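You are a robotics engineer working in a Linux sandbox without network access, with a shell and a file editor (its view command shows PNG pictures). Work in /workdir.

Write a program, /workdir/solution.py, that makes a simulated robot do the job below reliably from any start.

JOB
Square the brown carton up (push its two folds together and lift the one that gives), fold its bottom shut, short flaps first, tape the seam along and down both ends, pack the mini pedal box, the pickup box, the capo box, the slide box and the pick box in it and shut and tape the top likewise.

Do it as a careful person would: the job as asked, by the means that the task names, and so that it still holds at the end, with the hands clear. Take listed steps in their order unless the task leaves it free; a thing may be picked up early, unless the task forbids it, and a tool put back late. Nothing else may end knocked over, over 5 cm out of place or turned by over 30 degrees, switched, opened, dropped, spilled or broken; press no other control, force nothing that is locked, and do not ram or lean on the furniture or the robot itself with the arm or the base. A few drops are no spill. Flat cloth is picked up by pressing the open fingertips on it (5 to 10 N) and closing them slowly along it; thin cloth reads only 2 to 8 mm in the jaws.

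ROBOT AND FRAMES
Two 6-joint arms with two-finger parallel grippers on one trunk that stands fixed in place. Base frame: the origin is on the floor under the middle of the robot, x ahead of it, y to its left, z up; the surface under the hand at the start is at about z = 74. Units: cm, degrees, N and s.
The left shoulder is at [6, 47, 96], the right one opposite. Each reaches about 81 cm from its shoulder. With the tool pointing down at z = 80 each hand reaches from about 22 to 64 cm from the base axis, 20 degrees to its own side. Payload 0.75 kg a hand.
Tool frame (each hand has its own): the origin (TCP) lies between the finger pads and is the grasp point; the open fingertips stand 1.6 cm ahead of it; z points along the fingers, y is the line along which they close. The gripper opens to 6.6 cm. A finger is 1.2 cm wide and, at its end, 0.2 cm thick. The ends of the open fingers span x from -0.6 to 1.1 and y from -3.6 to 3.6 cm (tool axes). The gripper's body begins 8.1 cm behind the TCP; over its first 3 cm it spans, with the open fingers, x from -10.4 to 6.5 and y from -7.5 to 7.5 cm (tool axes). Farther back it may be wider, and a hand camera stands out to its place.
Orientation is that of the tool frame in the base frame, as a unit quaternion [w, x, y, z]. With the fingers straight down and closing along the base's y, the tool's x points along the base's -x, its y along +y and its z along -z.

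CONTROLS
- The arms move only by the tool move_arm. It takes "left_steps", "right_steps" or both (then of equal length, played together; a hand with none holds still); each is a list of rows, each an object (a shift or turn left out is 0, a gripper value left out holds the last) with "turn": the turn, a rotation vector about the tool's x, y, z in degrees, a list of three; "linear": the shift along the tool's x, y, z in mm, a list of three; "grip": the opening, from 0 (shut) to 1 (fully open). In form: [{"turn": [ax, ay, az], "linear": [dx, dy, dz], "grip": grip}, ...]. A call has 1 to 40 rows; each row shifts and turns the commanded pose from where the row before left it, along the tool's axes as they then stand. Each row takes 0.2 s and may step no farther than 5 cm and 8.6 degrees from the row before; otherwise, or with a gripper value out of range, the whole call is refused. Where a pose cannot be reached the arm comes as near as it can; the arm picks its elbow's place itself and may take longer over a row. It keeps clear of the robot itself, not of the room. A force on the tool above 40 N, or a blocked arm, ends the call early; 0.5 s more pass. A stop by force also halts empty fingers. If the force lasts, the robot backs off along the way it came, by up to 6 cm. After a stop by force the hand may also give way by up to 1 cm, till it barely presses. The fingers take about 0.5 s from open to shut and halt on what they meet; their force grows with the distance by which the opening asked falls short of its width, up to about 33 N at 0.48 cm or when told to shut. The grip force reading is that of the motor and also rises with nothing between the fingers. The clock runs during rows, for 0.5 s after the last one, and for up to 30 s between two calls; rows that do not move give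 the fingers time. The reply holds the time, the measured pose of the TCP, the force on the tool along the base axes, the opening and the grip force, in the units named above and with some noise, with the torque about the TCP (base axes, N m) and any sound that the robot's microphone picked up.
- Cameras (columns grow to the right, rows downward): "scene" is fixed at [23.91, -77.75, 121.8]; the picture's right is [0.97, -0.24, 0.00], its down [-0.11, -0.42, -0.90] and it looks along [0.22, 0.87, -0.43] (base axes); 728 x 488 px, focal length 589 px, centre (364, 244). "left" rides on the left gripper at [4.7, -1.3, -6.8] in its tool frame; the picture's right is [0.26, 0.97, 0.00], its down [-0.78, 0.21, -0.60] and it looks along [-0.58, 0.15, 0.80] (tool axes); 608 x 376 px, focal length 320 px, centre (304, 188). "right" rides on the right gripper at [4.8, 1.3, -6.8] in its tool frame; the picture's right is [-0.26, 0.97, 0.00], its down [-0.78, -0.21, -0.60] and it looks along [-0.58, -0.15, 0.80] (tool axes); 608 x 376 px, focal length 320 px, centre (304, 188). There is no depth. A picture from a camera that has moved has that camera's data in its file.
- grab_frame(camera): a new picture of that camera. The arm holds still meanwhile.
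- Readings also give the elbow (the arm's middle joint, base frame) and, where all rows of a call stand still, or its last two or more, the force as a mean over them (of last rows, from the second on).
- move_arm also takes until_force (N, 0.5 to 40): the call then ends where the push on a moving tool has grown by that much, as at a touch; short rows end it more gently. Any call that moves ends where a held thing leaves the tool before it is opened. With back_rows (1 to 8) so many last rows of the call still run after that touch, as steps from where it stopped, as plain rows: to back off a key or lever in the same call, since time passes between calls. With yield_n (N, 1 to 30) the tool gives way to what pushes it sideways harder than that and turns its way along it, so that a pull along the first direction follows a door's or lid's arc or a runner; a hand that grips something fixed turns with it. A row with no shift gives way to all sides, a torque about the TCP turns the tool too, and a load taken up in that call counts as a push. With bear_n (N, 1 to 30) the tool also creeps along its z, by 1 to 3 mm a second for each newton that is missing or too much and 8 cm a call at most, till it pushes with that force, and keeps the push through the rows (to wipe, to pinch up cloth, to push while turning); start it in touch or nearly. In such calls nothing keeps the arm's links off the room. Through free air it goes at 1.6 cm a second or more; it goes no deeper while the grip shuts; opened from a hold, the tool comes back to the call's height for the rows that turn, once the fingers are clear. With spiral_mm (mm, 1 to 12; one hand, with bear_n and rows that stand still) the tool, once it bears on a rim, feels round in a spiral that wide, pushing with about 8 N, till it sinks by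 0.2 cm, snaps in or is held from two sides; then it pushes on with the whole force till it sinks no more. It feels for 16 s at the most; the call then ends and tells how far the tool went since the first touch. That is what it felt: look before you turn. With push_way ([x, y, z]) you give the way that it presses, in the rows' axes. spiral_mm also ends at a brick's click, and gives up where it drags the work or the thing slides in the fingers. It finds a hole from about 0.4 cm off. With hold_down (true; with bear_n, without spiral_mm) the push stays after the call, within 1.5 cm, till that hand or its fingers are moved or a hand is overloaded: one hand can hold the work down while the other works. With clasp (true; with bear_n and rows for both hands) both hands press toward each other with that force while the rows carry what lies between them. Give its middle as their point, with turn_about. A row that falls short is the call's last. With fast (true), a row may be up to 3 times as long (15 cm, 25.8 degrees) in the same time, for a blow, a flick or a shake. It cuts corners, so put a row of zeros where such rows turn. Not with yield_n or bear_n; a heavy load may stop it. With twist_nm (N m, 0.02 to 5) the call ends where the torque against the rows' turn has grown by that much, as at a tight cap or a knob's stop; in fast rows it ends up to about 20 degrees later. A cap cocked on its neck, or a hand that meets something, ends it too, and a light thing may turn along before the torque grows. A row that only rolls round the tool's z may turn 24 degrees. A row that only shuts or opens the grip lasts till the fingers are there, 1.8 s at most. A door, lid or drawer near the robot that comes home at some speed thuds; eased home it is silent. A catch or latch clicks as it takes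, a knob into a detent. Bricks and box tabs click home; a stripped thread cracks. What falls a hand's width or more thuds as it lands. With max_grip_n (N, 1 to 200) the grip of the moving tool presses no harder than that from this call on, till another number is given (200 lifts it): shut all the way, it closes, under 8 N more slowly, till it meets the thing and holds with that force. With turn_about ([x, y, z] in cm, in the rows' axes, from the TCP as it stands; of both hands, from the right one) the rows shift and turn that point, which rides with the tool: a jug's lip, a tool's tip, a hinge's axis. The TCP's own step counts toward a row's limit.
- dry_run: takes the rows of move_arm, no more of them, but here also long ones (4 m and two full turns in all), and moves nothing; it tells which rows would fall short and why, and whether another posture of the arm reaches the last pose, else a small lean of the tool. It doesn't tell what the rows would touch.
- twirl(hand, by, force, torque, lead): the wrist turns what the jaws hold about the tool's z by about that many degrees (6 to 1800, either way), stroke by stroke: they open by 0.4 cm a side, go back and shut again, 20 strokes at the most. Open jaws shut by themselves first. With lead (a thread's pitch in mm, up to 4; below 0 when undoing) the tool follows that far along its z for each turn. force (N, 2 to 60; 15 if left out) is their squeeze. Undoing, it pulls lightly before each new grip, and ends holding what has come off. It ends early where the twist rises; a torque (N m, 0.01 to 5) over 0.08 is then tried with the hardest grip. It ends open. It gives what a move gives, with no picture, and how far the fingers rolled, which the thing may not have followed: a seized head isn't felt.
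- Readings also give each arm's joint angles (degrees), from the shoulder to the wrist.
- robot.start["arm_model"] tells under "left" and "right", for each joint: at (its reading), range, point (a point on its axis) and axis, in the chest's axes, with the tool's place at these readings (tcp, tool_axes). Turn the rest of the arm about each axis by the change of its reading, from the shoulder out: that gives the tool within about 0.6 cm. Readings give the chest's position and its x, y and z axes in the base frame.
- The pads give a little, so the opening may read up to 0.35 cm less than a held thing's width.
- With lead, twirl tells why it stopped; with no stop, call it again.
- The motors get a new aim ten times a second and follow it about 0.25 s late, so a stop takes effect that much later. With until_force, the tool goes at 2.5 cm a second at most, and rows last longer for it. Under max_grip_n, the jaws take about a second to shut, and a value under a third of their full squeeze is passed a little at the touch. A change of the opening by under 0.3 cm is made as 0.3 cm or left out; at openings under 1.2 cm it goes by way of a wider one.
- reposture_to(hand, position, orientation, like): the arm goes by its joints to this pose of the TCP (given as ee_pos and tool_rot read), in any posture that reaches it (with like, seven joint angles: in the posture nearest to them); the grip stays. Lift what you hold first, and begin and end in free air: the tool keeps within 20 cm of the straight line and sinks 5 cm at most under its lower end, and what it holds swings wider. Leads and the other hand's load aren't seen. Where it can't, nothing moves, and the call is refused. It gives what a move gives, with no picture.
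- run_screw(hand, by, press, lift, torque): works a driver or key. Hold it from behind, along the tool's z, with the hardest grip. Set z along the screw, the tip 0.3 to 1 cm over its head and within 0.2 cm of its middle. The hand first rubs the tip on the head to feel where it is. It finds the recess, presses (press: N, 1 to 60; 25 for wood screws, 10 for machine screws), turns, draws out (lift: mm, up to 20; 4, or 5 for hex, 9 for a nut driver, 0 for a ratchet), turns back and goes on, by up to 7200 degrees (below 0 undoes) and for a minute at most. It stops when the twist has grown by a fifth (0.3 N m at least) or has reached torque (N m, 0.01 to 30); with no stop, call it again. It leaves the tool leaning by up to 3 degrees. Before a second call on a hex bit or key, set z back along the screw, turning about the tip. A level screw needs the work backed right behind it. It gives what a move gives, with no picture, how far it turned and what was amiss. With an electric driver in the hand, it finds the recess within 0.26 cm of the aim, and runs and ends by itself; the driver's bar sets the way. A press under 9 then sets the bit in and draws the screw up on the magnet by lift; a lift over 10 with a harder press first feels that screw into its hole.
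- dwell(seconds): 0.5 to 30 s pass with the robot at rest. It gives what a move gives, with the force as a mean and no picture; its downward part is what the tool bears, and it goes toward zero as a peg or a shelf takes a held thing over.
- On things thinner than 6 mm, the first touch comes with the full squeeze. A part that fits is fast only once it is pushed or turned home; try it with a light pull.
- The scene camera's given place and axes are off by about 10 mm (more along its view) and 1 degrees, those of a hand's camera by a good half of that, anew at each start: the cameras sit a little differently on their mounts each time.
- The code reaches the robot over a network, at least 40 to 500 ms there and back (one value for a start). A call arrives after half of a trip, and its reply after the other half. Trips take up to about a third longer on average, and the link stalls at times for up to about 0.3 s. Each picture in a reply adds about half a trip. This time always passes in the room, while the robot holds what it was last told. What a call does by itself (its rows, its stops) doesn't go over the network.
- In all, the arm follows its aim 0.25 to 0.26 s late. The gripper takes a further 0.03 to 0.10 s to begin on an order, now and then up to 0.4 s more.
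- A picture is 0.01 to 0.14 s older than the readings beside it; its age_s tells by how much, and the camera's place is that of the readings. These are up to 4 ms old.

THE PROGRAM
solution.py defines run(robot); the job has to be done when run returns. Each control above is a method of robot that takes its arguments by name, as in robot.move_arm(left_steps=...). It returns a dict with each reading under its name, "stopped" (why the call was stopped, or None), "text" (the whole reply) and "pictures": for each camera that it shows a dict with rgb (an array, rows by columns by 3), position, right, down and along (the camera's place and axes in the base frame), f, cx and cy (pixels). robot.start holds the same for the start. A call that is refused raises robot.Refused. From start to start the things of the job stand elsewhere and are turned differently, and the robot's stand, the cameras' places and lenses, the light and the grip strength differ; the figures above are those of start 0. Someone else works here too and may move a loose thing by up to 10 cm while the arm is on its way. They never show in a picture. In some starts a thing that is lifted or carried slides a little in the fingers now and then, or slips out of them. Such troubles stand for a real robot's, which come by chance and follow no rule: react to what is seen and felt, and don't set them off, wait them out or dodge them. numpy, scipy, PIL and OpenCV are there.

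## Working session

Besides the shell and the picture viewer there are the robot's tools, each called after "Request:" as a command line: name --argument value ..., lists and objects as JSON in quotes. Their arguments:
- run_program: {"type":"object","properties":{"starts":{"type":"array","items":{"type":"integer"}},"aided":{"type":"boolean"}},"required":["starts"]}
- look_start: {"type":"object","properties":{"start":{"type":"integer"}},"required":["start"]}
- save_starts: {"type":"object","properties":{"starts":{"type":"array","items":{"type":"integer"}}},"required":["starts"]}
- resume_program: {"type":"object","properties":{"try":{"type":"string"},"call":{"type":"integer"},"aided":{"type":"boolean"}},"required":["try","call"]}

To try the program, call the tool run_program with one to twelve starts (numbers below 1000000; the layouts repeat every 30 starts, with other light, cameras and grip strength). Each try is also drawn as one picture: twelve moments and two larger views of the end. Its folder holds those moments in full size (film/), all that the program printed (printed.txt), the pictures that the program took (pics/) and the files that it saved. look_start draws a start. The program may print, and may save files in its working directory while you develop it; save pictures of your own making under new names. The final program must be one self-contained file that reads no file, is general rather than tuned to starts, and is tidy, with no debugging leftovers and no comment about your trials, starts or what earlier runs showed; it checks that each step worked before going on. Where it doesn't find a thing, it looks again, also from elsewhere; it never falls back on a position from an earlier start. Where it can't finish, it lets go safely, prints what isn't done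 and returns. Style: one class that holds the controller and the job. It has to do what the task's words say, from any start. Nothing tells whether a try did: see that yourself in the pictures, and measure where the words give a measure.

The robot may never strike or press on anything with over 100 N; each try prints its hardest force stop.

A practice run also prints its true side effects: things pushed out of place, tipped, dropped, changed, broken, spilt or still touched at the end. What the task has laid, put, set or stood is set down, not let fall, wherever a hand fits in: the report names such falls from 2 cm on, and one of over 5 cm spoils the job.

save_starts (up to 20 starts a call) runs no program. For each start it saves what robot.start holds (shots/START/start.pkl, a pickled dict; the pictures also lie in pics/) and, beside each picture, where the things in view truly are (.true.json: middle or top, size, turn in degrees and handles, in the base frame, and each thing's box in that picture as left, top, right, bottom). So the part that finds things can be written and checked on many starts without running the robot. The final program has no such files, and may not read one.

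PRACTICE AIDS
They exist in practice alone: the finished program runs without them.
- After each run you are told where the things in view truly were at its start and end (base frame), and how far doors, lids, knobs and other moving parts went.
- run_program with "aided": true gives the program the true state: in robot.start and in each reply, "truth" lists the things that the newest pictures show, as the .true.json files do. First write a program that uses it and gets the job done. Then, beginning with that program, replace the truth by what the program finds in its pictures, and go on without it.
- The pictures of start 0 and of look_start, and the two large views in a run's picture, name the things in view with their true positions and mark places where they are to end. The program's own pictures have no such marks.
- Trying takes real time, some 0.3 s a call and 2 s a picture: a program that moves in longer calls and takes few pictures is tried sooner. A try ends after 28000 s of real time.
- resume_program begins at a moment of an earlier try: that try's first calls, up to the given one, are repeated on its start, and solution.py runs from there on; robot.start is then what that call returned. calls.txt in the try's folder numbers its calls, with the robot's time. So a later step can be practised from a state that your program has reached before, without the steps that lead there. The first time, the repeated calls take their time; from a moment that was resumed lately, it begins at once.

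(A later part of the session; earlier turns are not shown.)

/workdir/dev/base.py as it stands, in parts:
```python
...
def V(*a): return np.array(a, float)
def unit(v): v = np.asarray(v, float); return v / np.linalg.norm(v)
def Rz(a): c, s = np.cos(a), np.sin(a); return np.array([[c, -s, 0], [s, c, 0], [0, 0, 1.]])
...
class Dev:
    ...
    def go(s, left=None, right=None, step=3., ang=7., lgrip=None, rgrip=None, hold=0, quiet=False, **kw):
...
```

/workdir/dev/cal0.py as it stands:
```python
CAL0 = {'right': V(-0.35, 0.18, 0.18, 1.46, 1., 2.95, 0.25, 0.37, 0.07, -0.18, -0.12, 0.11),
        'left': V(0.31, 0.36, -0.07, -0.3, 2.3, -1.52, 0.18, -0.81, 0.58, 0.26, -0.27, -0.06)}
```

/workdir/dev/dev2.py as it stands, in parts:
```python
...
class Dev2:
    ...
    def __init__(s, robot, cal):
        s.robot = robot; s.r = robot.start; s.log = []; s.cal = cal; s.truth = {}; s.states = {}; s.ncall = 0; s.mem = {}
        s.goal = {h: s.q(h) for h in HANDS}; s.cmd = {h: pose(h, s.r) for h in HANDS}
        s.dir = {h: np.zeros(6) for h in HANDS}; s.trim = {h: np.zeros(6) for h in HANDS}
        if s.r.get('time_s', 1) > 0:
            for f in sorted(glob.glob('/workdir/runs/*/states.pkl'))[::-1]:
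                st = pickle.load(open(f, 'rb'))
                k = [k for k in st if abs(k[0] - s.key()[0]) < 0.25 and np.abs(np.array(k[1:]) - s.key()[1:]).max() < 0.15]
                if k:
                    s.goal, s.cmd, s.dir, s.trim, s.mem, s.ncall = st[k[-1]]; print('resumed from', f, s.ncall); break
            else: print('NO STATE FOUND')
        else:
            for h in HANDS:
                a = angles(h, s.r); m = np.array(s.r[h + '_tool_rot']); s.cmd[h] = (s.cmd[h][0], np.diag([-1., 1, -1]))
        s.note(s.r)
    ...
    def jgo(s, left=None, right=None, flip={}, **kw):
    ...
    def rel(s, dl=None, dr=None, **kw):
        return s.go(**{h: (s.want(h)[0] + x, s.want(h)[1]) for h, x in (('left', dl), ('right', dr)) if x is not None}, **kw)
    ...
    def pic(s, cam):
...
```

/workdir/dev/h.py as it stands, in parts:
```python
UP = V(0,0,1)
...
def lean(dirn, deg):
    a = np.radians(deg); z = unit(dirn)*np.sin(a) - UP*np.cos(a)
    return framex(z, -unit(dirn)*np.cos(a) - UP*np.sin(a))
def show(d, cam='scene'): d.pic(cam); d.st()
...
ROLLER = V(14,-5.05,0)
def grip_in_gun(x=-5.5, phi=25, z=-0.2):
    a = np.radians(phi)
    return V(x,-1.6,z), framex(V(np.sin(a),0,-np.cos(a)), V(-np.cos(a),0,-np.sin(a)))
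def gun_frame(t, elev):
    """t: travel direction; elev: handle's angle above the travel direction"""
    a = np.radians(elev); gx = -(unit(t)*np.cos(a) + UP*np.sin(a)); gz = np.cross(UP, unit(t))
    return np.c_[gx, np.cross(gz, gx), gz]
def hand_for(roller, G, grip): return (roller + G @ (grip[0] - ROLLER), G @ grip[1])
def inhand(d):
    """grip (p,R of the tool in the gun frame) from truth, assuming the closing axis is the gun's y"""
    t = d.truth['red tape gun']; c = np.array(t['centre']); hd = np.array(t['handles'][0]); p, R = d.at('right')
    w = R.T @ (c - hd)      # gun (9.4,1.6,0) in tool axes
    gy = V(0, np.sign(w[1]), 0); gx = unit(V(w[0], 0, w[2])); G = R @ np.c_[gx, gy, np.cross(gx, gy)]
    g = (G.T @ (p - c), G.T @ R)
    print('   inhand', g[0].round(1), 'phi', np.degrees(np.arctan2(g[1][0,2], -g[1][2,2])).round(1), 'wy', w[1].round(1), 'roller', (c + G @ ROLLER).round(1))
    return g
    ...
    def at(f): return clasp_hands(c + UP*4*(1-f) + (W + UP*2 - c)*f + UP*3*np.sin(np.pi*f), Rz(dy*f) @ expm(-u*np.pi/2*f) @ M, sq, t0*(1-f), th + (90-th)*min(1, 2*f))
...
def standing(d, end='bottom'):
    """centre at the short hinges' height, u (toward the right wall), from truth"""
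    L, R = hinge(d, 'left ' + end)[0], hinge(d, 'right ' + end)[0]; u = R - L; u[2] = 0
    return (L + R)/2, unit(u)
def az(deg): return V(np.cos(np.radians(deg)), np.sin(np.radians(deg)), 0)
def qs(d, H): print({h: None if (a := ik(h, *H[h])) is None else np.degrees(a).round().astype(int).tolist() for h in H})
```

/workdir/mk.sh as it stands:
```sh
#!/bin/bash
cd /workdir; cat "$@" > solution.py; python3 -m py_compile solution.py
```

View /workdir/runs/011_start0/film.png

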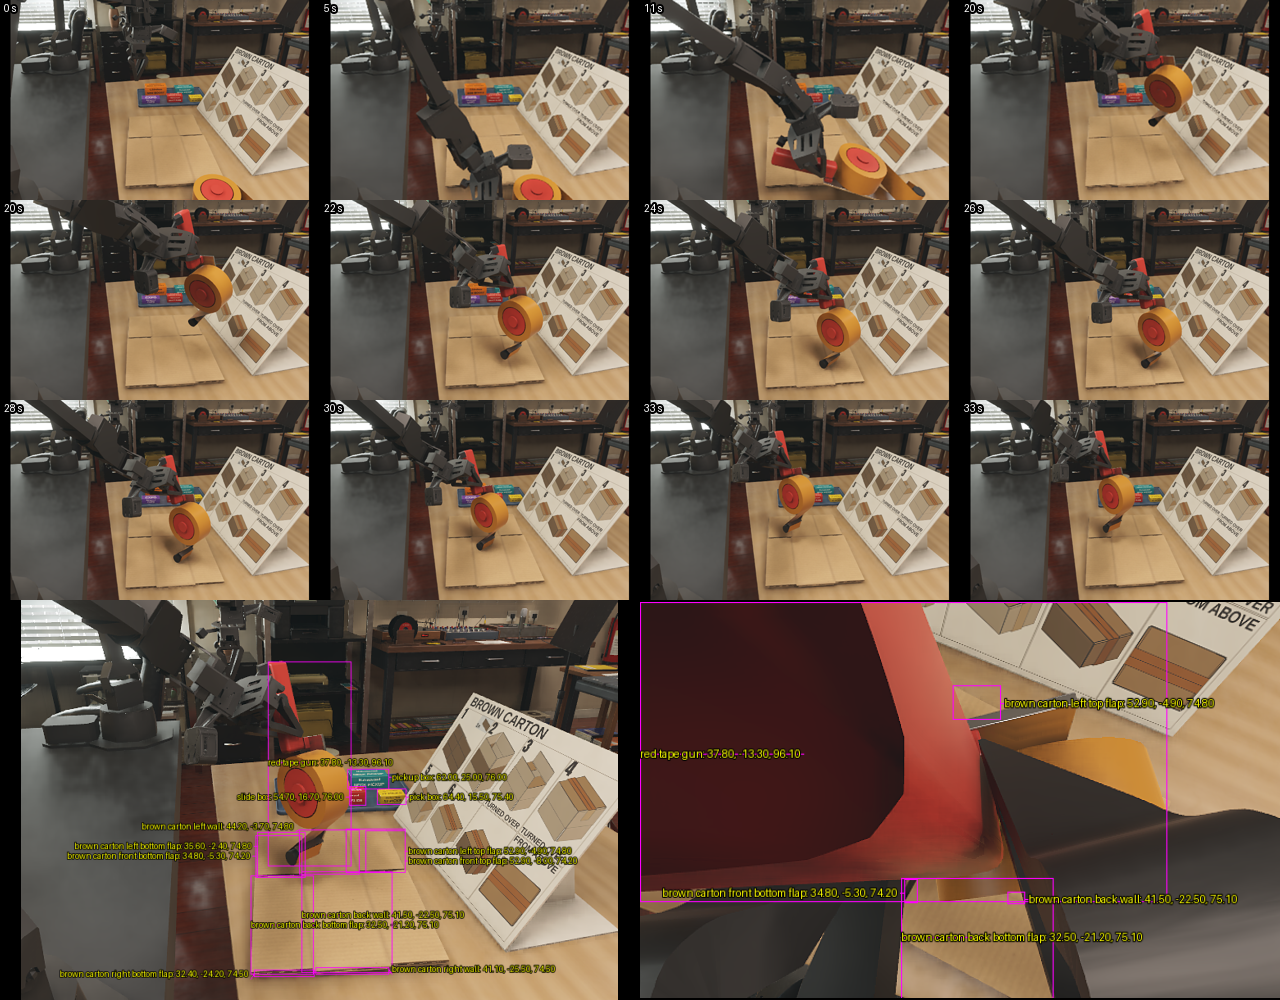

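```bash
cd /workdir; python - <<'E'
import cv2,numpy as np
a=cv2.imread('runs/010_start0/p014l.png'); b=cv2.imread('runs/010_start0/p003r.png'); c=cv2.imread('runs/010_start0/p008s.png')[250:488,400:728]; d=cv2.imread('runs/011_start0/p018s.png')[230:450,280:560]
a=cv2.resize(a,None,fx=1.3,fy=1.3,interpolation=cv2.INTER_CUBIC); b=cv2.resize(b,None,fx=1.3,fy=1.3,interpolation=cv2.INTER_CUBIC)
c=cv2.resize(c,(790,573),interpolation=cv2.INTER_CUBIC); d=cv2.resize(d,(790,573),interpolation=cv2.INTER_CUBIC)
cv2.imwrite('tmp/s.png',np.vstack([np.hstack([a,b]),np.hstack([c,d])]))
E
```

```text
(no output)
```

View /workdir/tmp/s.png

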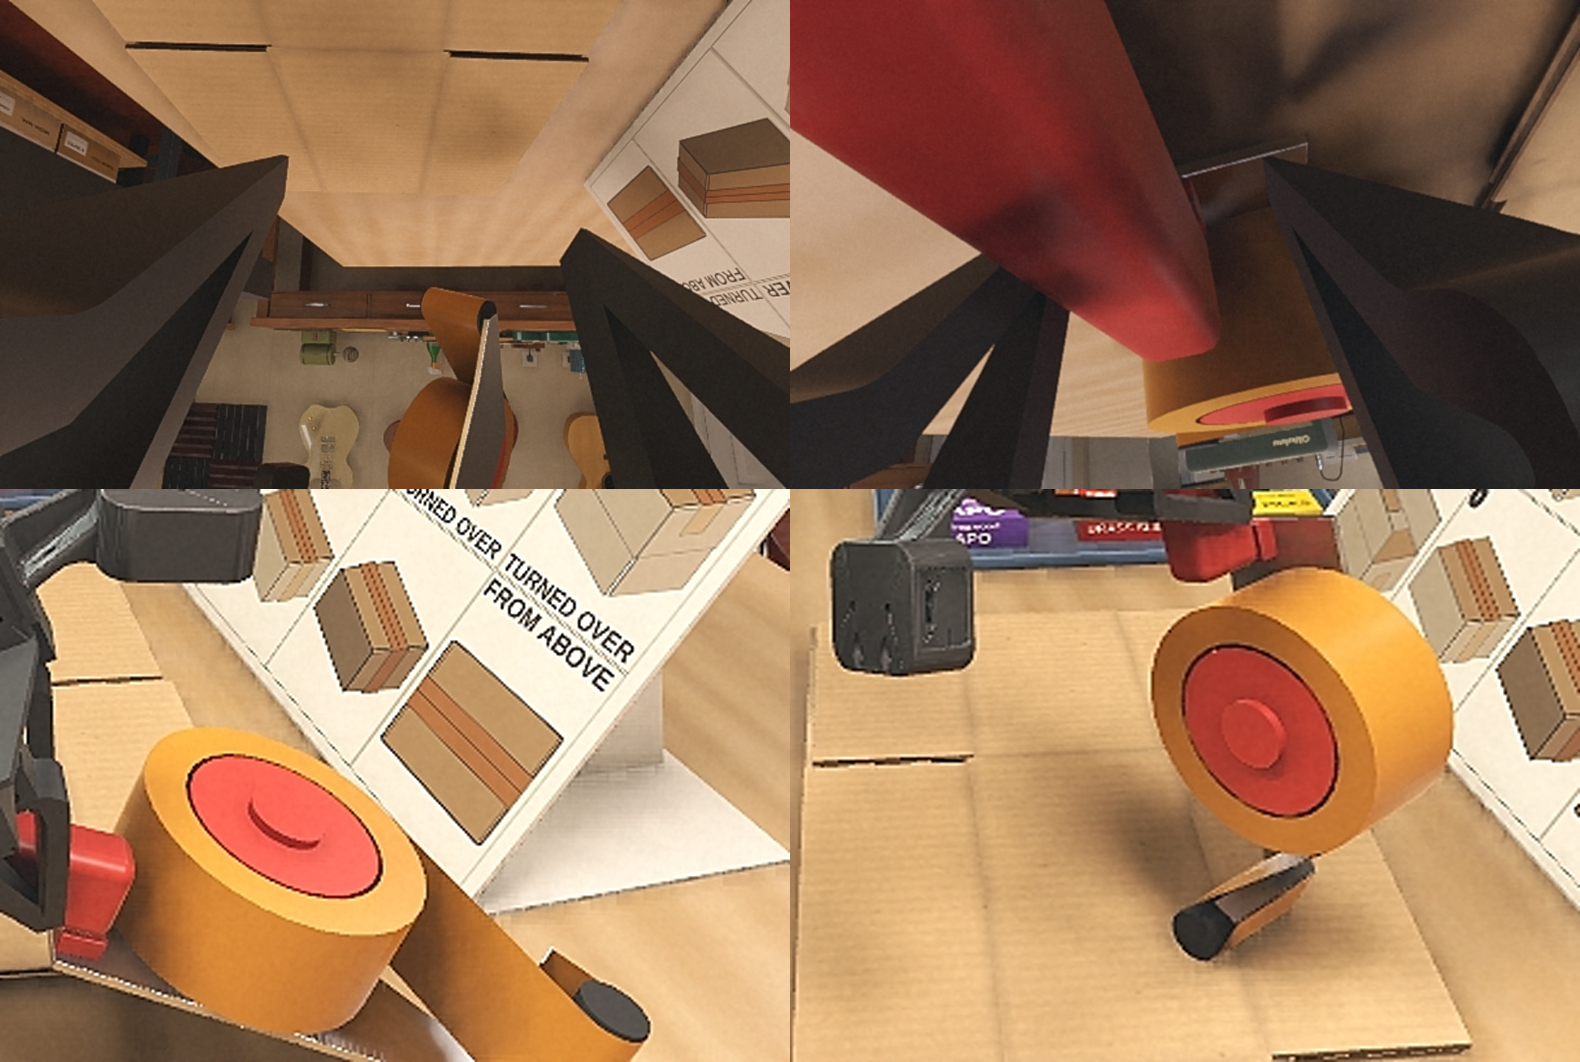

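```bash
cd /workdir; cat >> dev/h.py <<'E'
def pick_gun(d):
    G = Rz(np.radians(-13)); O = V(43.3,-41.7,76.9); g = grip_in_gun(); p, R = O + G@g[0], G@g[1]
    d.jgo(right=(p + UP*22 - G[:,0]*3, R), rgrip=.7, flip={'right': False}, quiet=True); d.go(right=(p - R[:,2]*6, R), sync=True, quiet=True)
    d.go(right=(p, R), step=1.5, quiet=True); d.go(rgrip=0, hold=4, quiet=True); d.go(right=(p+UP*15, R), step=1.5, sync=True, quiet=True)
GRIP = grip_in_gun(-5.1, 40.5, .3); GRIP = (V(-5.1,-2.1,.3), GRIP[1])
def words(d): print('   ', [(k, {a: b for a, b in t.items() if a not in ('name', 'box')}) for k, t in d.truth.items() if 'tape' in k and 'gun' not in k])
E
cat > tmp/t.py <<'E'
exec(open('/workdir/dev/base.py').read()); exec(open('/workdir/dev/h.py').read())
u = az(-87); c=V(39.2,-9.6,92.6); t=-u
for s,z,e in ((18,0,88),(12.6,-5,88),(12.6,0,88),(9,1.2,88),(4,1.2,80),(0,1.2,70),(-11,1.2,70),(-11,1.2,40),(-12.6,-5,30)):
    qs(0,{'right':hand_for(c+u*s+UP*z, gun_frame(t,e), GRIP)})
E
python tmp/t.py
```

```text
{'right': [42, -20, 113, -39, 52, -128]}
{'right': [50, -12, 115, -48, 51, -111]}
{'right': [50, -13, 107, -43, 57, -119]}
{'right': [55, -8, 99, -44, 62, -118]}
{'right': [63, 7, 82, -48, 75, -118]}
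{'right': [69, 26, 56, -52, 89, -127]}
{'right': None}
{'right': None}
{'right': None}
```

```bash
cd /workdir; cat > dev/e24.py <<'E'
def exp(d):
    d.pic('scene'); c, u = standing(d); c = c + UP*.8; t = -u
    d.jgo(right=(V(34,-36,108), lean(V(1,0,0),0)), quiet=True)
    pick_gun(d); d.rel(dr=UP*12, quiet=True)
    d.jgo(right=hand_for(c + u*21 + UP*0, gun_frame(t, 88), GRIP), flip={'right': False}); d.pic('scene'); g = inhand(d)
    def go(s, z, el=88, **k): d.go(right=hand_for(c + u*s + UP*z, gun_frame(t, el), g), step=1, **k); show(d); inhand(d); words(d)
    go(13.5, -5); go(11.6, -5); go(11.6, -2); go(11.6, 0); go(10.6,.4); go(7,.4); go(4,.4)
E
./mk.sh dev/base.py dev/cal0.py dev/dev2.py dev/h.py dev/e24.py
```

```text
(no output)
```

Request:
resume_program --try "033_start0" --call 125 --aided true

```text
start 0: the program ran to its end; ended at 303 s after 24 calls; force stops 0; side effects: order carton back bottom is still touched; order carton front bottom is still touched; order gun is still touched; picture: runs/034_start0/film.png
truly, at the start (base frame, cm): brown carton middle [43.8, -6.6, 74.2], turned -98.0 degrees; mini pedal box middle [48.1, 26.8, 76.6], turned -7.0 degrees; brown carton inside top [39.4, -6.0, 82.3], turned -98.0 degrees; pickup box middle [62.0, 25.0, 76.0], turned -7.0 degrees; capo box middle [44.0, 18.0, 75.6], turned -9.0 degrees; slide box middle [54.7, 16.7, 76.0], turned -9.0 degrees; pick box middle [64.4, 15.5, 75.4], turned -6.0 degrees; brown carton front bottom flap middle [34.8, -5.3, 74.2], turned to 0.0 degrees (shut 90.0, open 0.0); brown carton left bottom flap middle [35.6, -2.4, 74.8], turned to 0.0 degrees (shut 90.0, open 0.0); brown carton back bottom flap middle [32.5, -21.2, 75.1],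 turned to 0.0 degrees (shut 90.0, open 0.0); brown carton left wall middle [44.2, -3.7, 74.8], turned to 2.0 degrees (shut 90.0, open 0.0); brown carton back wall middle [41.5, -22.5, 75.1], turned to 178.0 degrees (shut 90.0, open 0.0); brown carton right bottom flap middle [32.4, -24.2, 74.5], turned to -0.0 degrees (shut 90.0, open 0.0); brown carton right wall middle [41.1, -25.5, 74.5], turned to 2.0 degrees (shut 90.0, open 0.0); brown carton left top flap middle [52.9, -4.9, 74.8], turned to 0.0 degrees (shut 90.0, open 0.0); brown carton front top flap middle [52.9, -8.0, 74.2], turned to 0.0 degrees (shut 90.0, open 0.0)
truly, at the end (base frame, cm): brown carton middle [30.7, -4.5, 87.1], turned -86.0 degrees; mini pedal box middle [48.2, 27.1, 76.6], turned -8.0 degrees; brown carton inside top [38.9, -3.9, 91.6], turned -86.0 degrees; pickup box middle [62.1, 25.2, 76.0], turned -8.0 degrees; capo box middle [44.0, 18.4, 75.6], turned -10.0 degrees; slide box middle [54.7, 16.9, 76.0], turned -10.0 degrees; pick box middle [64.4, 15.6, 75.4], turned -7.0 degrees; brown carton back bottom flap middle [43.0, -4.2, 92.2], turned to 90.0 degrees (shut 90.0, open 0.0); brown carton front bottom flap middle [34.8, -4.2, 92.2], turned to 90.4 degrees (shut 90.0, open 0.0); brown carton right bottom flap middle [39.5, -11.3, 91.7], turned to 92.1 degrees (shut 90.0, open 0.0); red tape gun middle [40.0, -19.4, 107.4], turned -83.0 degrees; brown carton left bottom flap middle [38.3, 2.9, 91.6], turned to 93.4 degrees (shut 90.0, open 0.0); brown carton back wall middle [47.1, -3.9, 87.1], turned to 92.1 degrees (shut 90.0, open 0.0); brown carton right wall middle [39.7, -15.3, 87.1], turned to 87.9 degrees (shut 90.0, open 0.0); brown carton left wall middle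 [38.1, 7.0, 87.1], turned to 87.9 degrees (shut 90.0, open 0.0); brown carton back top flap middle [47.0, -3.9, 78.0], turned to 1.5 degrees (shut 90.0, open 0.0)
truly, parts that move: brown carton front bottom flap turns from 90 (shut) to 0 (open) degrees: 0 at the start, -1.2 to 90.6 on the way, 90.4 at the end; brown carton left bottom flap turns from 90 (shut) to 0 (open) degrees: 0 at the start, 0 to 103 on the way, 93.4 at the end; brown carton back bottom flap turns from 90 (shut) to 0 (open) degrees: 0 at the start, -1.2 to 90.5 on the way, 90 at the end; brown carton left wall turns from 90 (shut) to 0 (open) degrees: 2 at the start, 2 to 88.7 on the way, 87.9 at the end; brown carton back wall turns from 90 (shut) to 0 (open) degrees: 178 at the start, 91.3 to 178 on the way, 92.1 at the end; brown carton right bottom flap turns from 90 (shut) to 0 (open) degrees: -0 at the start, -0 to 103.5 on the way, 92.1 at the end; brown carton right wall turns from 90 (shut) to 0 (open) degrees: 2 at the start, 2 to 88.7 on the way, 87.9 at the end; brown carton left top flap turns from 90 (shut) to 0 (open) degrees: 0 at the start, 0 to 0 on the way, 0 at the end
] rot [ 0.5 -0.4  0.1] F [  2   0 -10] w 2.17 q [  37  -24  116  -37   49 -135]
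   inhand [-4.9 -1.7  0.3] phi 41.4 wy 1.7 roller [ 40.3 -29.9  93. ]
#136 r [ 39.6 -25.8 106.6] err [ 0.  -0.  -0.1] rot [-0.2 -0.  -0.1] F [-6 -8 -7] w 2.17 q [  49  -14  116  -48   49 -116]
   carton [31.0, -9.7, 87.1] yaw -87.0 tilt 90 walls [87.9, 92.1, 87.9] bot [93.4, 92.1, 90.4, 90.0] top [0.0, None, 0.4, 1.7]
   inhand [-5.  -1.8  0.4] phi 41.4 wy 1.6 roller [ 39.9 -23.3  87.4]
    []
#138 r [ 39.5 -23.9 106.6] err [ 0.1 -0.5 -0.2] rot [-1.3  0.1 -0.2] F [ -6 -12  -8] w 2.17 q [  51  -11  114  -49   52 -114]
    ['heard: rip']
   carton [31.0, -9.7, 87.1] yaw -87.0 tilt 90 walls [87.9, 92.1, 87.9] bot [93.4, 92.1, 90.4, 90.0] top [0.0, None, 0.4, 1.7]
   inhand [-5.  -1.8  0.4] phi 41.0 wy 1.7 roller [ 39.7 -22.3  87.2]
    []
#140 r [ 39.5 -23.9 109.6] err [ 0.  -0.3 -0.6] rot [-2.1  0.5  0.4] F [  3   0 -11] w 2.17 q [  51  -12  109  -46   56 -120]
   carton [31.0, -9.7, 87.1] yaw -87.0 tilt 90 walls [87.9, 92.1, 87.9] bot [93.4, 92.1, 90.4, 90.0] top [0.0, None, 0.4, 1.7]
   inhand [-5.  -1.8  0.3] phi 41.2 wy 1.6 roller [ 39.5 -22.3  89.9]
    []
#142 r [ 39.5 -23.9 111.6] err [-0.  -0.3 -0.5] rot [-2.1  0.4  0.3] F [  3   0 -12] w 2.17 q [  51  -12  106  -44   58 -123]
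   carton [31.0, -9.7, 87.1] yaw -87.0 tilt 90 walls [87.9, 92.1, 87.9] bot [93.4, 92.1, 90.4, 90.0] top [0.0, None, 0.4, 1.7]
   inhand [-5.  -1.7  0.3] phi 41.1 wy 1.6 roller [ 39.5 -22.3  92. ]
    []
#144 r [ 39.5 -22.9 112. ] err [ 0.1 -0.6  0. ] rot [-2.1 -0.4  0.3] F [ -5 -12  -7] w 2.17 q [  52  -11  104  -45   60 -123]
    ['heard: snap, rip']
   carton [31.0, -9.7, 87.1] yaw -87.0 tilt 90 walls [87.9, 92.1, 87.9] bot [93.4, 92.1, 90.4, 90.0] top [0.0, None, 0.4, 1.7]
   inhand [-4.9 -1.9  0.4] phi 41.5 wy 1.9 roller [ 40.  -21.7  93. ]
    []
#146 r [ 39.3 -19.3 112. ] err [ 0.3 -0.7  0.1] rot [-2.5 -0.5  0.2] F [ -4 -15  -6] w 2.18 q [  56   -6   98  -46   63 -120]
   carton [30.9, -7.0, 87.1] yaw -86.0 tilt 90 walls [87.9, 92.1, 87.9] bot [93.4, 92.1, 90.4, 90.0] top [0.0, None, 0.4, 1.5]
   inhand [-4.9 -2.   0.4] phi 41.4 wy 2.1 roller [ 40.  -18.4  93. ]
    []
#148 r [ 39.2 -16.3 112. ] err [ 0.3 -0.7  0.2] rot [-2.8 -0.8  0.5] F [ -4 -14  -6] w 2.2 q [  59   -1   92  -47   66 -119]
   carton [30.7, -4.5, 87.1] yaw -86.0 tilt 90 walls [87.9, 92.1, 87.9] bot [93.4, 92.1, 90.4, 90.0] top [0.0, None, 0.4, 1.5]
   inhand [-5.  -2.   0.3] phi 41.0 wy 2.1 roller [ 39.8 -15.6  93. ]
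    []
```

```bash
cd /workdir; cat > tmp/crop.py <<'E'
import sys,glob,cv2,numpy as np
run=sorted(glob.glob('/workdir/runs/*'))[-1]
x0,y0,x1,y1,cols=map(int,sys.argv[1:6]); sc=float(sys.argv[6])
fs=[f for p in sys.argv[7:] for f in sorted(glob.glob(p if p.startswith('/') else run+'/'+p))]
ims=[]
for f in fs:
    im=cv2.resize(cv2.imread(f)[y0:y1,x0:x1],None,fx=sc,fy=sc,interpolation=cv2.INTER_CUBIC); cv2.putText(im,f.split('/')[-1][:-4],(3,14),0,.5,(0,255,255),1); ims.append(im)
h=max(i.shape[0] for i in ims); w=max(i.shape[1] for i in ims)
ims=[np.pad(i,((0,h-i.shape[0]),(0,w-i.shape[1]),(0,0))) for i in ims]
while len(ims)%cols: ims.append(ims[0]*0)
cv2.imwrite('/workdir/tmp/s.png',np.vstack([np.hstack(ims[i:i+cols]) for i in range(0,len(ims),cols)]))
E
python tmp/crop.py 260 60 540 400 4 1.3 'p13[5-9]s.png' 'p14*s.png'
```

```text
(no output)
```

View /workdir/tmp/s.png

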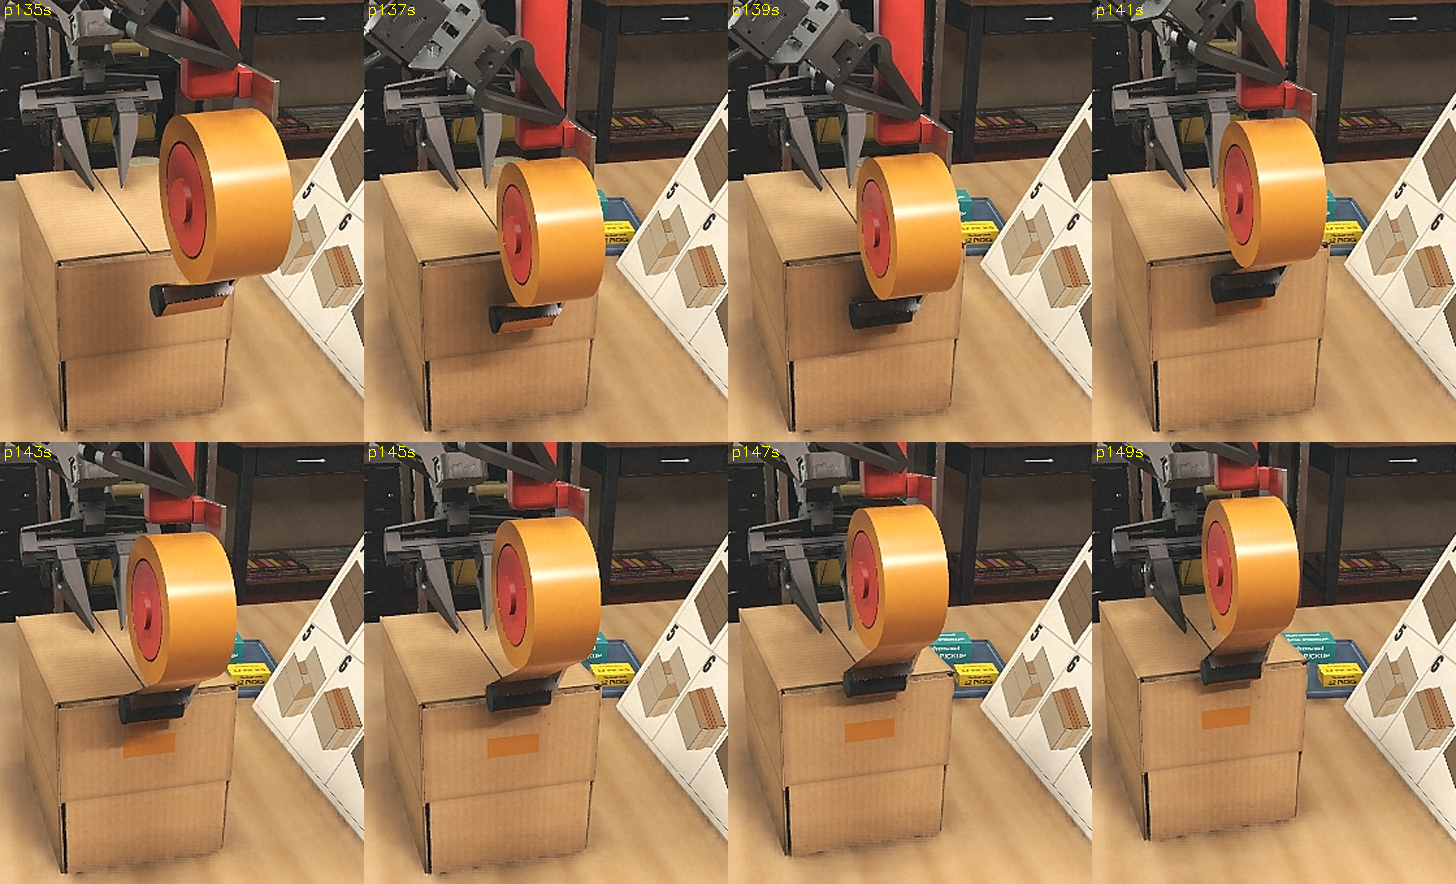

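```bash
cd /workdir; python tmp/crop.py 325 225 425 325 3 5 'p13[7-9]s.png' 'p14[1-5]s.png' p149s.png; cat runs/034*/printed.txt | head -20; python - <<'E'
import pickle
L=pickle.load(open('/workdir/runs/034_start0/log.pkl','rb'))
for e in L[-14:]:
    if e['kind']=='move': print([l for l in e['r']['text'].split('\n') if 'heard' in l], {k:v for k,v in e['r'].items() if 'heard' in k or 'sound' in k})
print([t['name'] for t in L[-1]['truth']])
E
```

```text
resumed from /workdir/runs/033_start0/states.pkl 125
#134 r [ 39.9 -32.9 111.8] err [-0.2  0.2  0.2] rot [ 0.5 -0.4  0.1] F [  2   0 -10] w 2.17 q [  37  -24  116  -37   49 -135]
   inhand [-4.9 -1.7  0.3] phi 41.4 wy 1.7 roller [ 40.3 -29.9  93. ]
#136 r [ 39.6 -25.8 106.6] err [ 0.  -0.  -0.1] rot [-0.2 -0.  -0.1] F [-6 -8 -7] w 2.17 q [  49  -14  116  -48   49 -116]
   carton [31.0, -9.7, 87.1] yaw -87.0 tilt 90 walls [87.9, 92.1, 87.9] bot [93.4, 92.1, 90.4, 90.0] top [0.0, None, 0.4, 1.7]
   inhand [-5.  -1.8  0.4] phi 41.4 wy 1.6 roller [ 39.9 -23.3  87.4]
    []
#138 r [ 39.5 -23.9 106.6] err [ 0.1 -0.5 -0.2] rot [-1.3  0.1 -0.2] F [ -6 -12  -8] w 2.17 q [  51  -11  114  -49   52 -114]
    ['heard: rip']
   carton [31.0, -9.7, 87.1] yaw -87.0 tilt 90 walls [87.9, 92.1, 87.9] bot [93.4, 92.1, 90.4, 90.0] top [0.0, None, 0.4, 1.7]
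   inhand [-5.  -1.8  0.4] phi 41.0 wy 1.7 roller [ 39.7 -22.3  87.2]
    []
#140 r [ 39.5 -23.9 109.6] err [ 0.  -0.3 -0.6] rot [-2.1  0.5  0.4] F [  3   0 -11] w 2.17 q [  51  -12  109  -46   56 -120]
   carton [31.0, -9.7, 87.1] yaw -87.0 tilt 90 walls [87.9, 92.1, 87.9] bot [93.4, 92.1, 90.4, 90.0] top [0.0, None, 0.4, 1.7]
   inhand [-5.  -1.8  0.3] phi 41.2 wy 1.6 roller [ 39.5 -22.3  89.9]
    []
#142 r [ 39.5 -23.9 111.6] err [-0.  -0.3 -0.5] rot [-2.1  0.4  0.3] F [  3   0 -12] w 2.17 q [  51  -12  106  -44   58 -123]
   carton [31.0, -9.7, 87.1] yaw -87.0 tilt 90 walls [87.9, 92.1, 87.9] bot [93.4, 92.1, 90.4, 90.0] top [0.0, None, 0.4, 1.7]
   inhand [-5.  -1.7  0.3] phi 41.1 wy 1.6 roller [ 39.5 -22.3  92. ]
    []
[] {}
['heard: rip'] {'heard': 'rip'}
[] {}
[] {}
['heard: snap, rip'] {'heard': 'snap, rip'}
[] {}
[] {}
['brown carton', 'mini pedal box', 'brown carton inside', 'pickup box', 'capo box', 'slide box', 'pick box', 'brown carton back bottom flap', 'brown carton front bottom flap', 'brown carton right bottom flap', 'red tape gun', 'brown carton left bottom flap', 'brown carton back wall', 'brown carton right wall', 'brown carton left wall', 'brown carton back top flap']
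```

View /workdir/tmp/s.png

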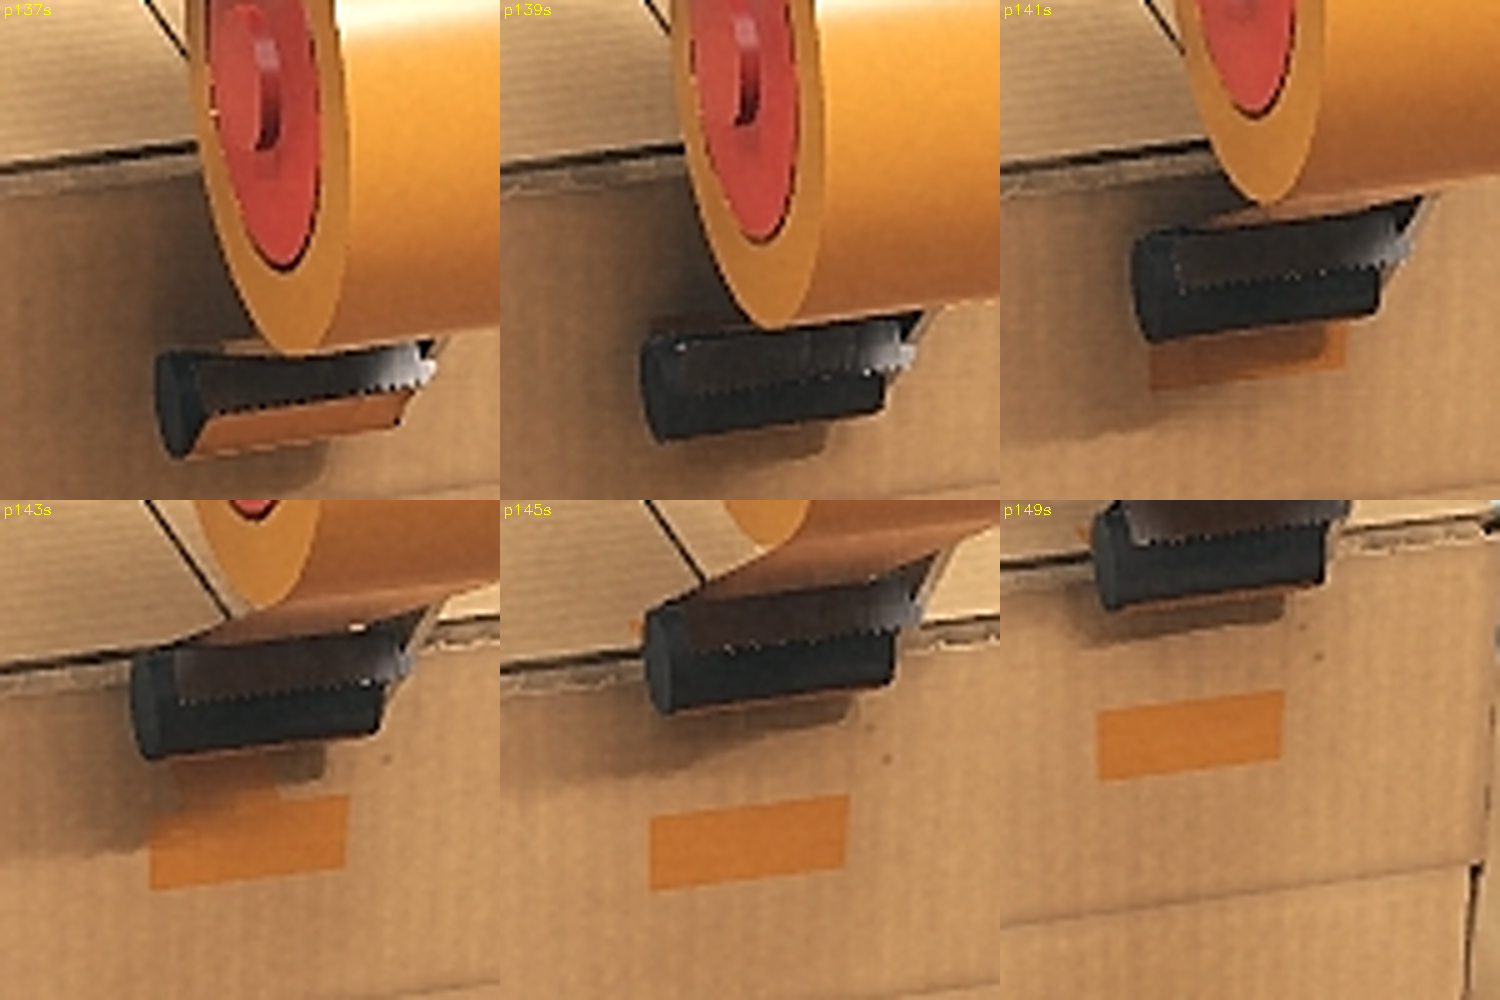

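```bash
cd /workdir; cat > dev/e25.py <<'E'
def exp(d):
    d.pic('scene'); c, u = standing(d); c = c + UP*.8; t = -u; g = inhand(d)
    def roller():
        t = d.truth['red tape gun']; cc = np.array(t['centre']); hd = np.array(t['handles'][0]); p, R = d.at('right'); w = R.T @ (cc - hd)
        gy = V(0, np.sign(w[1]), 0); gx = unit(V(w[0], 0, w[2])); r = cc + R @ np.c_[gx, gy, np.cross(gx, gy)] @ ROLLER - c
        return V(r@u, r[2], r@np.cross(UP,u))
    def go(*W, el=88, **k):
        d.go(right=[hand_for(c + u*s + UP*z, gun_frame(t, el), g) for s, z in W], step=.6, quiet=True, **k); d.pic('scene')
        print(d.ncall, W[-1], roller(), 'F', np.round(d.r['right_wrist_force']), 'carton', d.truth['brown carton']['centre'])
    go((10.3,-5)); go((10.3,-3)); go((10.3,-1)); go((10.3,.3)); go((10.6,1.2),(9.8,1.2)); go((9,.7),(8,.5)); go((5,.5)); go((3,.5))
E
./mk.sh dev/base.py dev/cal0.py dev/dev2.py dev/h.py dev/e25.py
```

```text
(no output)
```

Request:
resume_program --try "034_start0" --call 136 --aided true

```text
start 0: the program ran to its end; ended at 309 s after 17 calls; force stops 0; side effects: order carton back bottom is still touched; order carton front bottom is still touched; order gun is still touched; picture: runs/035_start0/film.png
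truly, at the start (base frame, cm): brown carton middle [43.8, -6.6, 74.2], turned -98.0 degrees; mini pedal box middle [48.1, 26.8, 76.6], turned -7.0 degrees; brown carton inside top [39.4, -6.0, 82.3], turned -98.0 degrees; pickup box middle [62.0, 25.0, 76.0], turned -7.0 degrees; capo box middle [44.0, 18.0, 75.6], turned -9.0 degrees; slide box middle [54.7, 16.7, 76.0], turned -9.0 degrees; pick box middle [64.4, 15.5, 75.4], turned -6.0 degrees; brown carton front bottom flap middle [34.8, -5.3, 74.2], turned to 0.0 degrees (shut 90.0, open 0.0); brown carton left bottom flap middle [35.6, -2.4, 74.8], turned to 0.0 degrees (shut 90.0, open 0.0); brown carton back bottom flap middle [32.5, -21.2, 75.1], turned to 0.0 degrees (shut 90.0, open 0.0); brown carton left wall middle [44.2, -3.7, 74.8], turned to 2.0 degrees (shut 90.0, open 0.0); brown carton back wall middle [41.5, -22.5, 75.1], turned to 178.0 degrees (shut 90.0, open 0.0); brown carton right bottom flap middle [32.4, -24.2, 74.5], turned to -0.0 degrees (shut 90.0, open 0.0); brown carton right wall middle [41.1, -25.5, 74.5], turned to 2.0 degrees (shut 90.0, open 0.0); brown carton left top flap middle [52.9, -4.9, 74.8], turned to 0.0 degrees (shut 90.0, open 0.0); brown carton front top flap middle [52.9, -8.0, 74.2], turned to 0.0 degrees (shut 90.0, open 0.0)
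truly, at the end (base frame, cm): brown carton middle [31.1, -9.0, 87.1], turned -86.0 degrees; pickup box middle [62.1, 25.2, 76.0], turned -8.0 degrees; pick box middle [64.4, 15.6, 75.4], turned -7.0 degrees; brown carton left bottom flap middle [38.6, -1.7, 91.6], turned to 93.4 degrees (shut 90.0, open 0.0); brown carton front bottom flap middle [35.1, -8.8, 92.2], turned to 90.4 degrees (shut 90.0, open 0.0); brown carton back bottom flap middle [43.4, -8.8, 92.2], turned to 90.2 degrees (shut 90.0, open 0.0); red tape gun middle [39.6, -17.5, 107.9], turned -71.0 degrees; brown carton right bottom flap middle [39.9, -15.9, 91.7], turned to 92.1 degrees (shut 90.0, open 0.0); brown carton back wall middle [47.4, -8.5, 87.1], turned to 92.1 degrees (shut 90.0, open 0.0); brown carton right wall middle [40.0, -20.0, 87.1], turned to 87.9 degrees (shut 90.0, open 0.0); brown carton back top flap middle [47.3, -8.5, 78.0], turned to 1.3 degrees (shut 90.0, open 0.0); brown carton front top flap middle [31.1, -9.0, 78.0], turned to 0.4 degrees (shut 90.0, open 0.0); brown carton right top flap middle [40.0, -19.9, 78.4], turned to 0.0 degrees (shut 90.0, open 0.0); carton leaflet middle [71.6, -13.4, 87.3], turned -90.0 degrees; blue order tray middle [54.7, 21.6, 74.6], turned -98.0 degrees
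truly, parts that move: brown carton front bottom flap turns from 90 (shut) to 0 (open) degrees: 0 at the start, 0 to 90.4 on the way, 90.4 at the end; brown carton left bottom flap turns from 90 (shut) to 0 (open) degrees: 0 at the start, 0 to 93.4 on the way, 93.4 at the end; brown carton back bottom flap turns from 90 (shut) to 0 (open) degrees: 0 at the start, 0 to 90.2 on the way, 90.2 at the end; brown carton left wall turns from 90 (shut) to 0 (open) degrees: 2 at the start, 2 to 87.9 on the way, 87.9 at the end; brown carton back wall turns from 90 (shut) to 0 (open) degrees: 178 at the start, 92.1 to 178 on the way, 92.1 at the end; brown carton right bottom flap turns from 90 (shut) to 0 (open) degrees: -0 at the start, -0 to 92.2 on the way, 92.1 at the end; brown carton right wall turns from 90 (shut) to 0 (open) degrees: 2 at the start, 2 to 87.9 on the way, 87.9 at the end; brown carton left top flap turns from 90 (shut) to 0 (open) degrees: 0 at the start, 0 to 0 on the way, 0 at the end
resumed from /workdir/runs/034_start0/states.pkl 136
   inhand [-5.  -1.8  0.4] phi 41.4 wy 1.6 roller [ 39.9 -23.3  87.4]
139 (10.3, -5) [11.74 -5.23 -0.06] F [ -5. -13.  -9.] carton [31.0, -9.1, 87.1]
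141 (10.3, -3) [11.63 -3.65  0.04] F [  1.  -2. -12.] carton [31.0, -9.1, 87.1]
143 (10.3, -1) [11.51 -1.65 -0.2 ] F [  2.  -1. -12.] carton [31.1, -9.1, 87.1]
145 (10.3, 0.3) [11.49 -0.24 -0.23] F [  3.  -1. -10.] carton [31.1, -9.0, 87.1]
147 (9.8, 1.2) [10.17  1.08 -0.03] F [ -5. -10.  -8.] carton [31.1, -9.1, 87.1]
    ['heard: rip']
149 (8, 0.5) [8.26 1.12 0.22] F [ -3. -10.  -4.] carton [31.1, -9.1, 87.1]
    ['heard: rip']
151 (5, 0.5) [5.27 1.11 0.27] F [ -4. -10.  -3.] carton [31.1, -9.1, 87.1]
    ['heard: rip']
153 (3, 0.5) [3.41 1.1  0.24] F [ -3. -11.  -2.] carton [31.1, -9.0, 87.1]
```

```bash
cd /workdir; python tmp/crop.py 310 180 440 330 4 3 'p139s.png' 'p1[45]*s.png'
```

```text
(no output)
```

View /workdir/tmp/s.png

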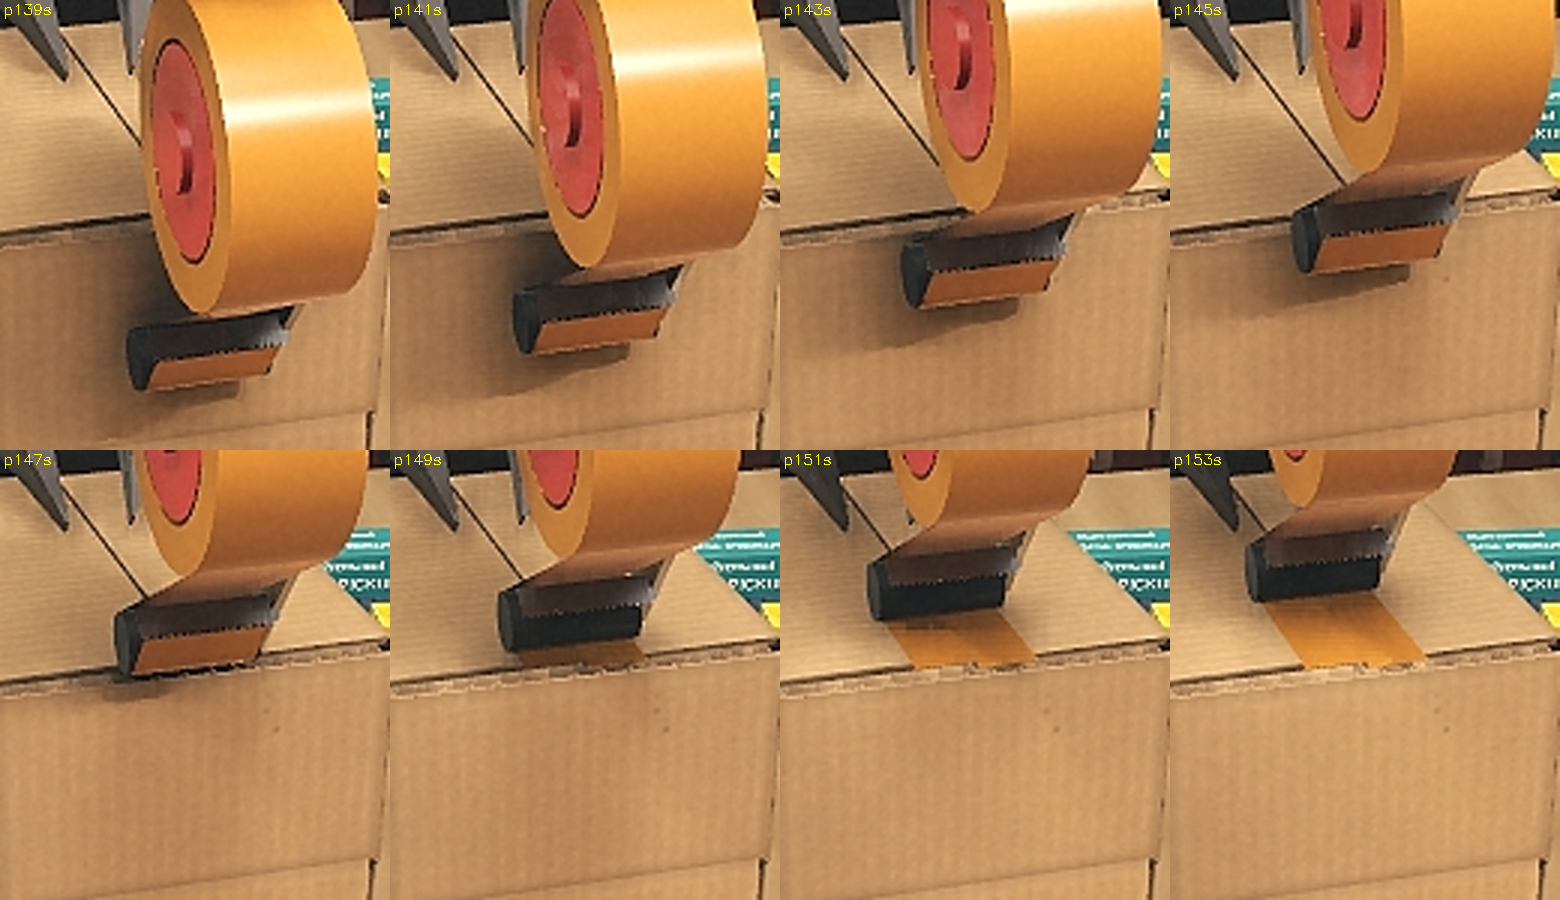

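```bash
cd /workdir; cat >> dev/h.py <<'E'
def roller(d):
    t = d.truth['red tape gun']; cc = np.array(t['centre']); hd = np.array(t['handles'][0]); p, R = d.at('right'); w = R.T @ (cc - hd)
    gy = V(0, np.sign(w[1]), 0); gx = unit(V(w[0], 0, w[2])); return cc + R @ np.c_[gx, gy, np.cross(gx, gy)] @ ROLLER
E
cat > dev/e26.py <<'E'
def exp(d):
    d.pic('scene'); c, u = standing(d); c = c + UP*.8; t = -u; g = inhand(d); M = np.c_[u, UP, np.cross(UP, u)]
    def go(*W, pic=True, **k):
        d.go(right=[hand_for(c + u*s + UP*z, gun_frame(t, el), g) for s, z, el in W], step=.8, ang=4, quiet=True, **k)
        if pic: d.pic('scene'); T = d.truth; print(d.ncall, W[-1], M.T @ (roller(d) - c), 'F', np.round(d.r['right_wrist_force']), 'carton', T['brown carton']['centre'], T['front bottom flap']['now'], T['back bottom flap']['now'])
    go((15,-5,88), (14,-5,120), pic=False); go((11.2,-5,120)); go((11.2,-2,120)); go((11.2,.3,120), (10.6,1.2,110), (9.8,1.2,100)); go((9,.7,95), (8,.5,90), (3,.5,90))
    d.rel(dl=UP*3, quiet=True); d.rel(dl=UP*5 + t*15, quiet=True); go((2,.5,90)); go((-3,.5,100)); go((-3,.5,120)); go((-3,.8,135)); go((-3,1.2,150)); go((-3,5,150))
E
./mk.sh dev/base.py dev/cal0.py dev/dev2.py dev/h.py dev/e26.py
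```

```text
(no output)
```

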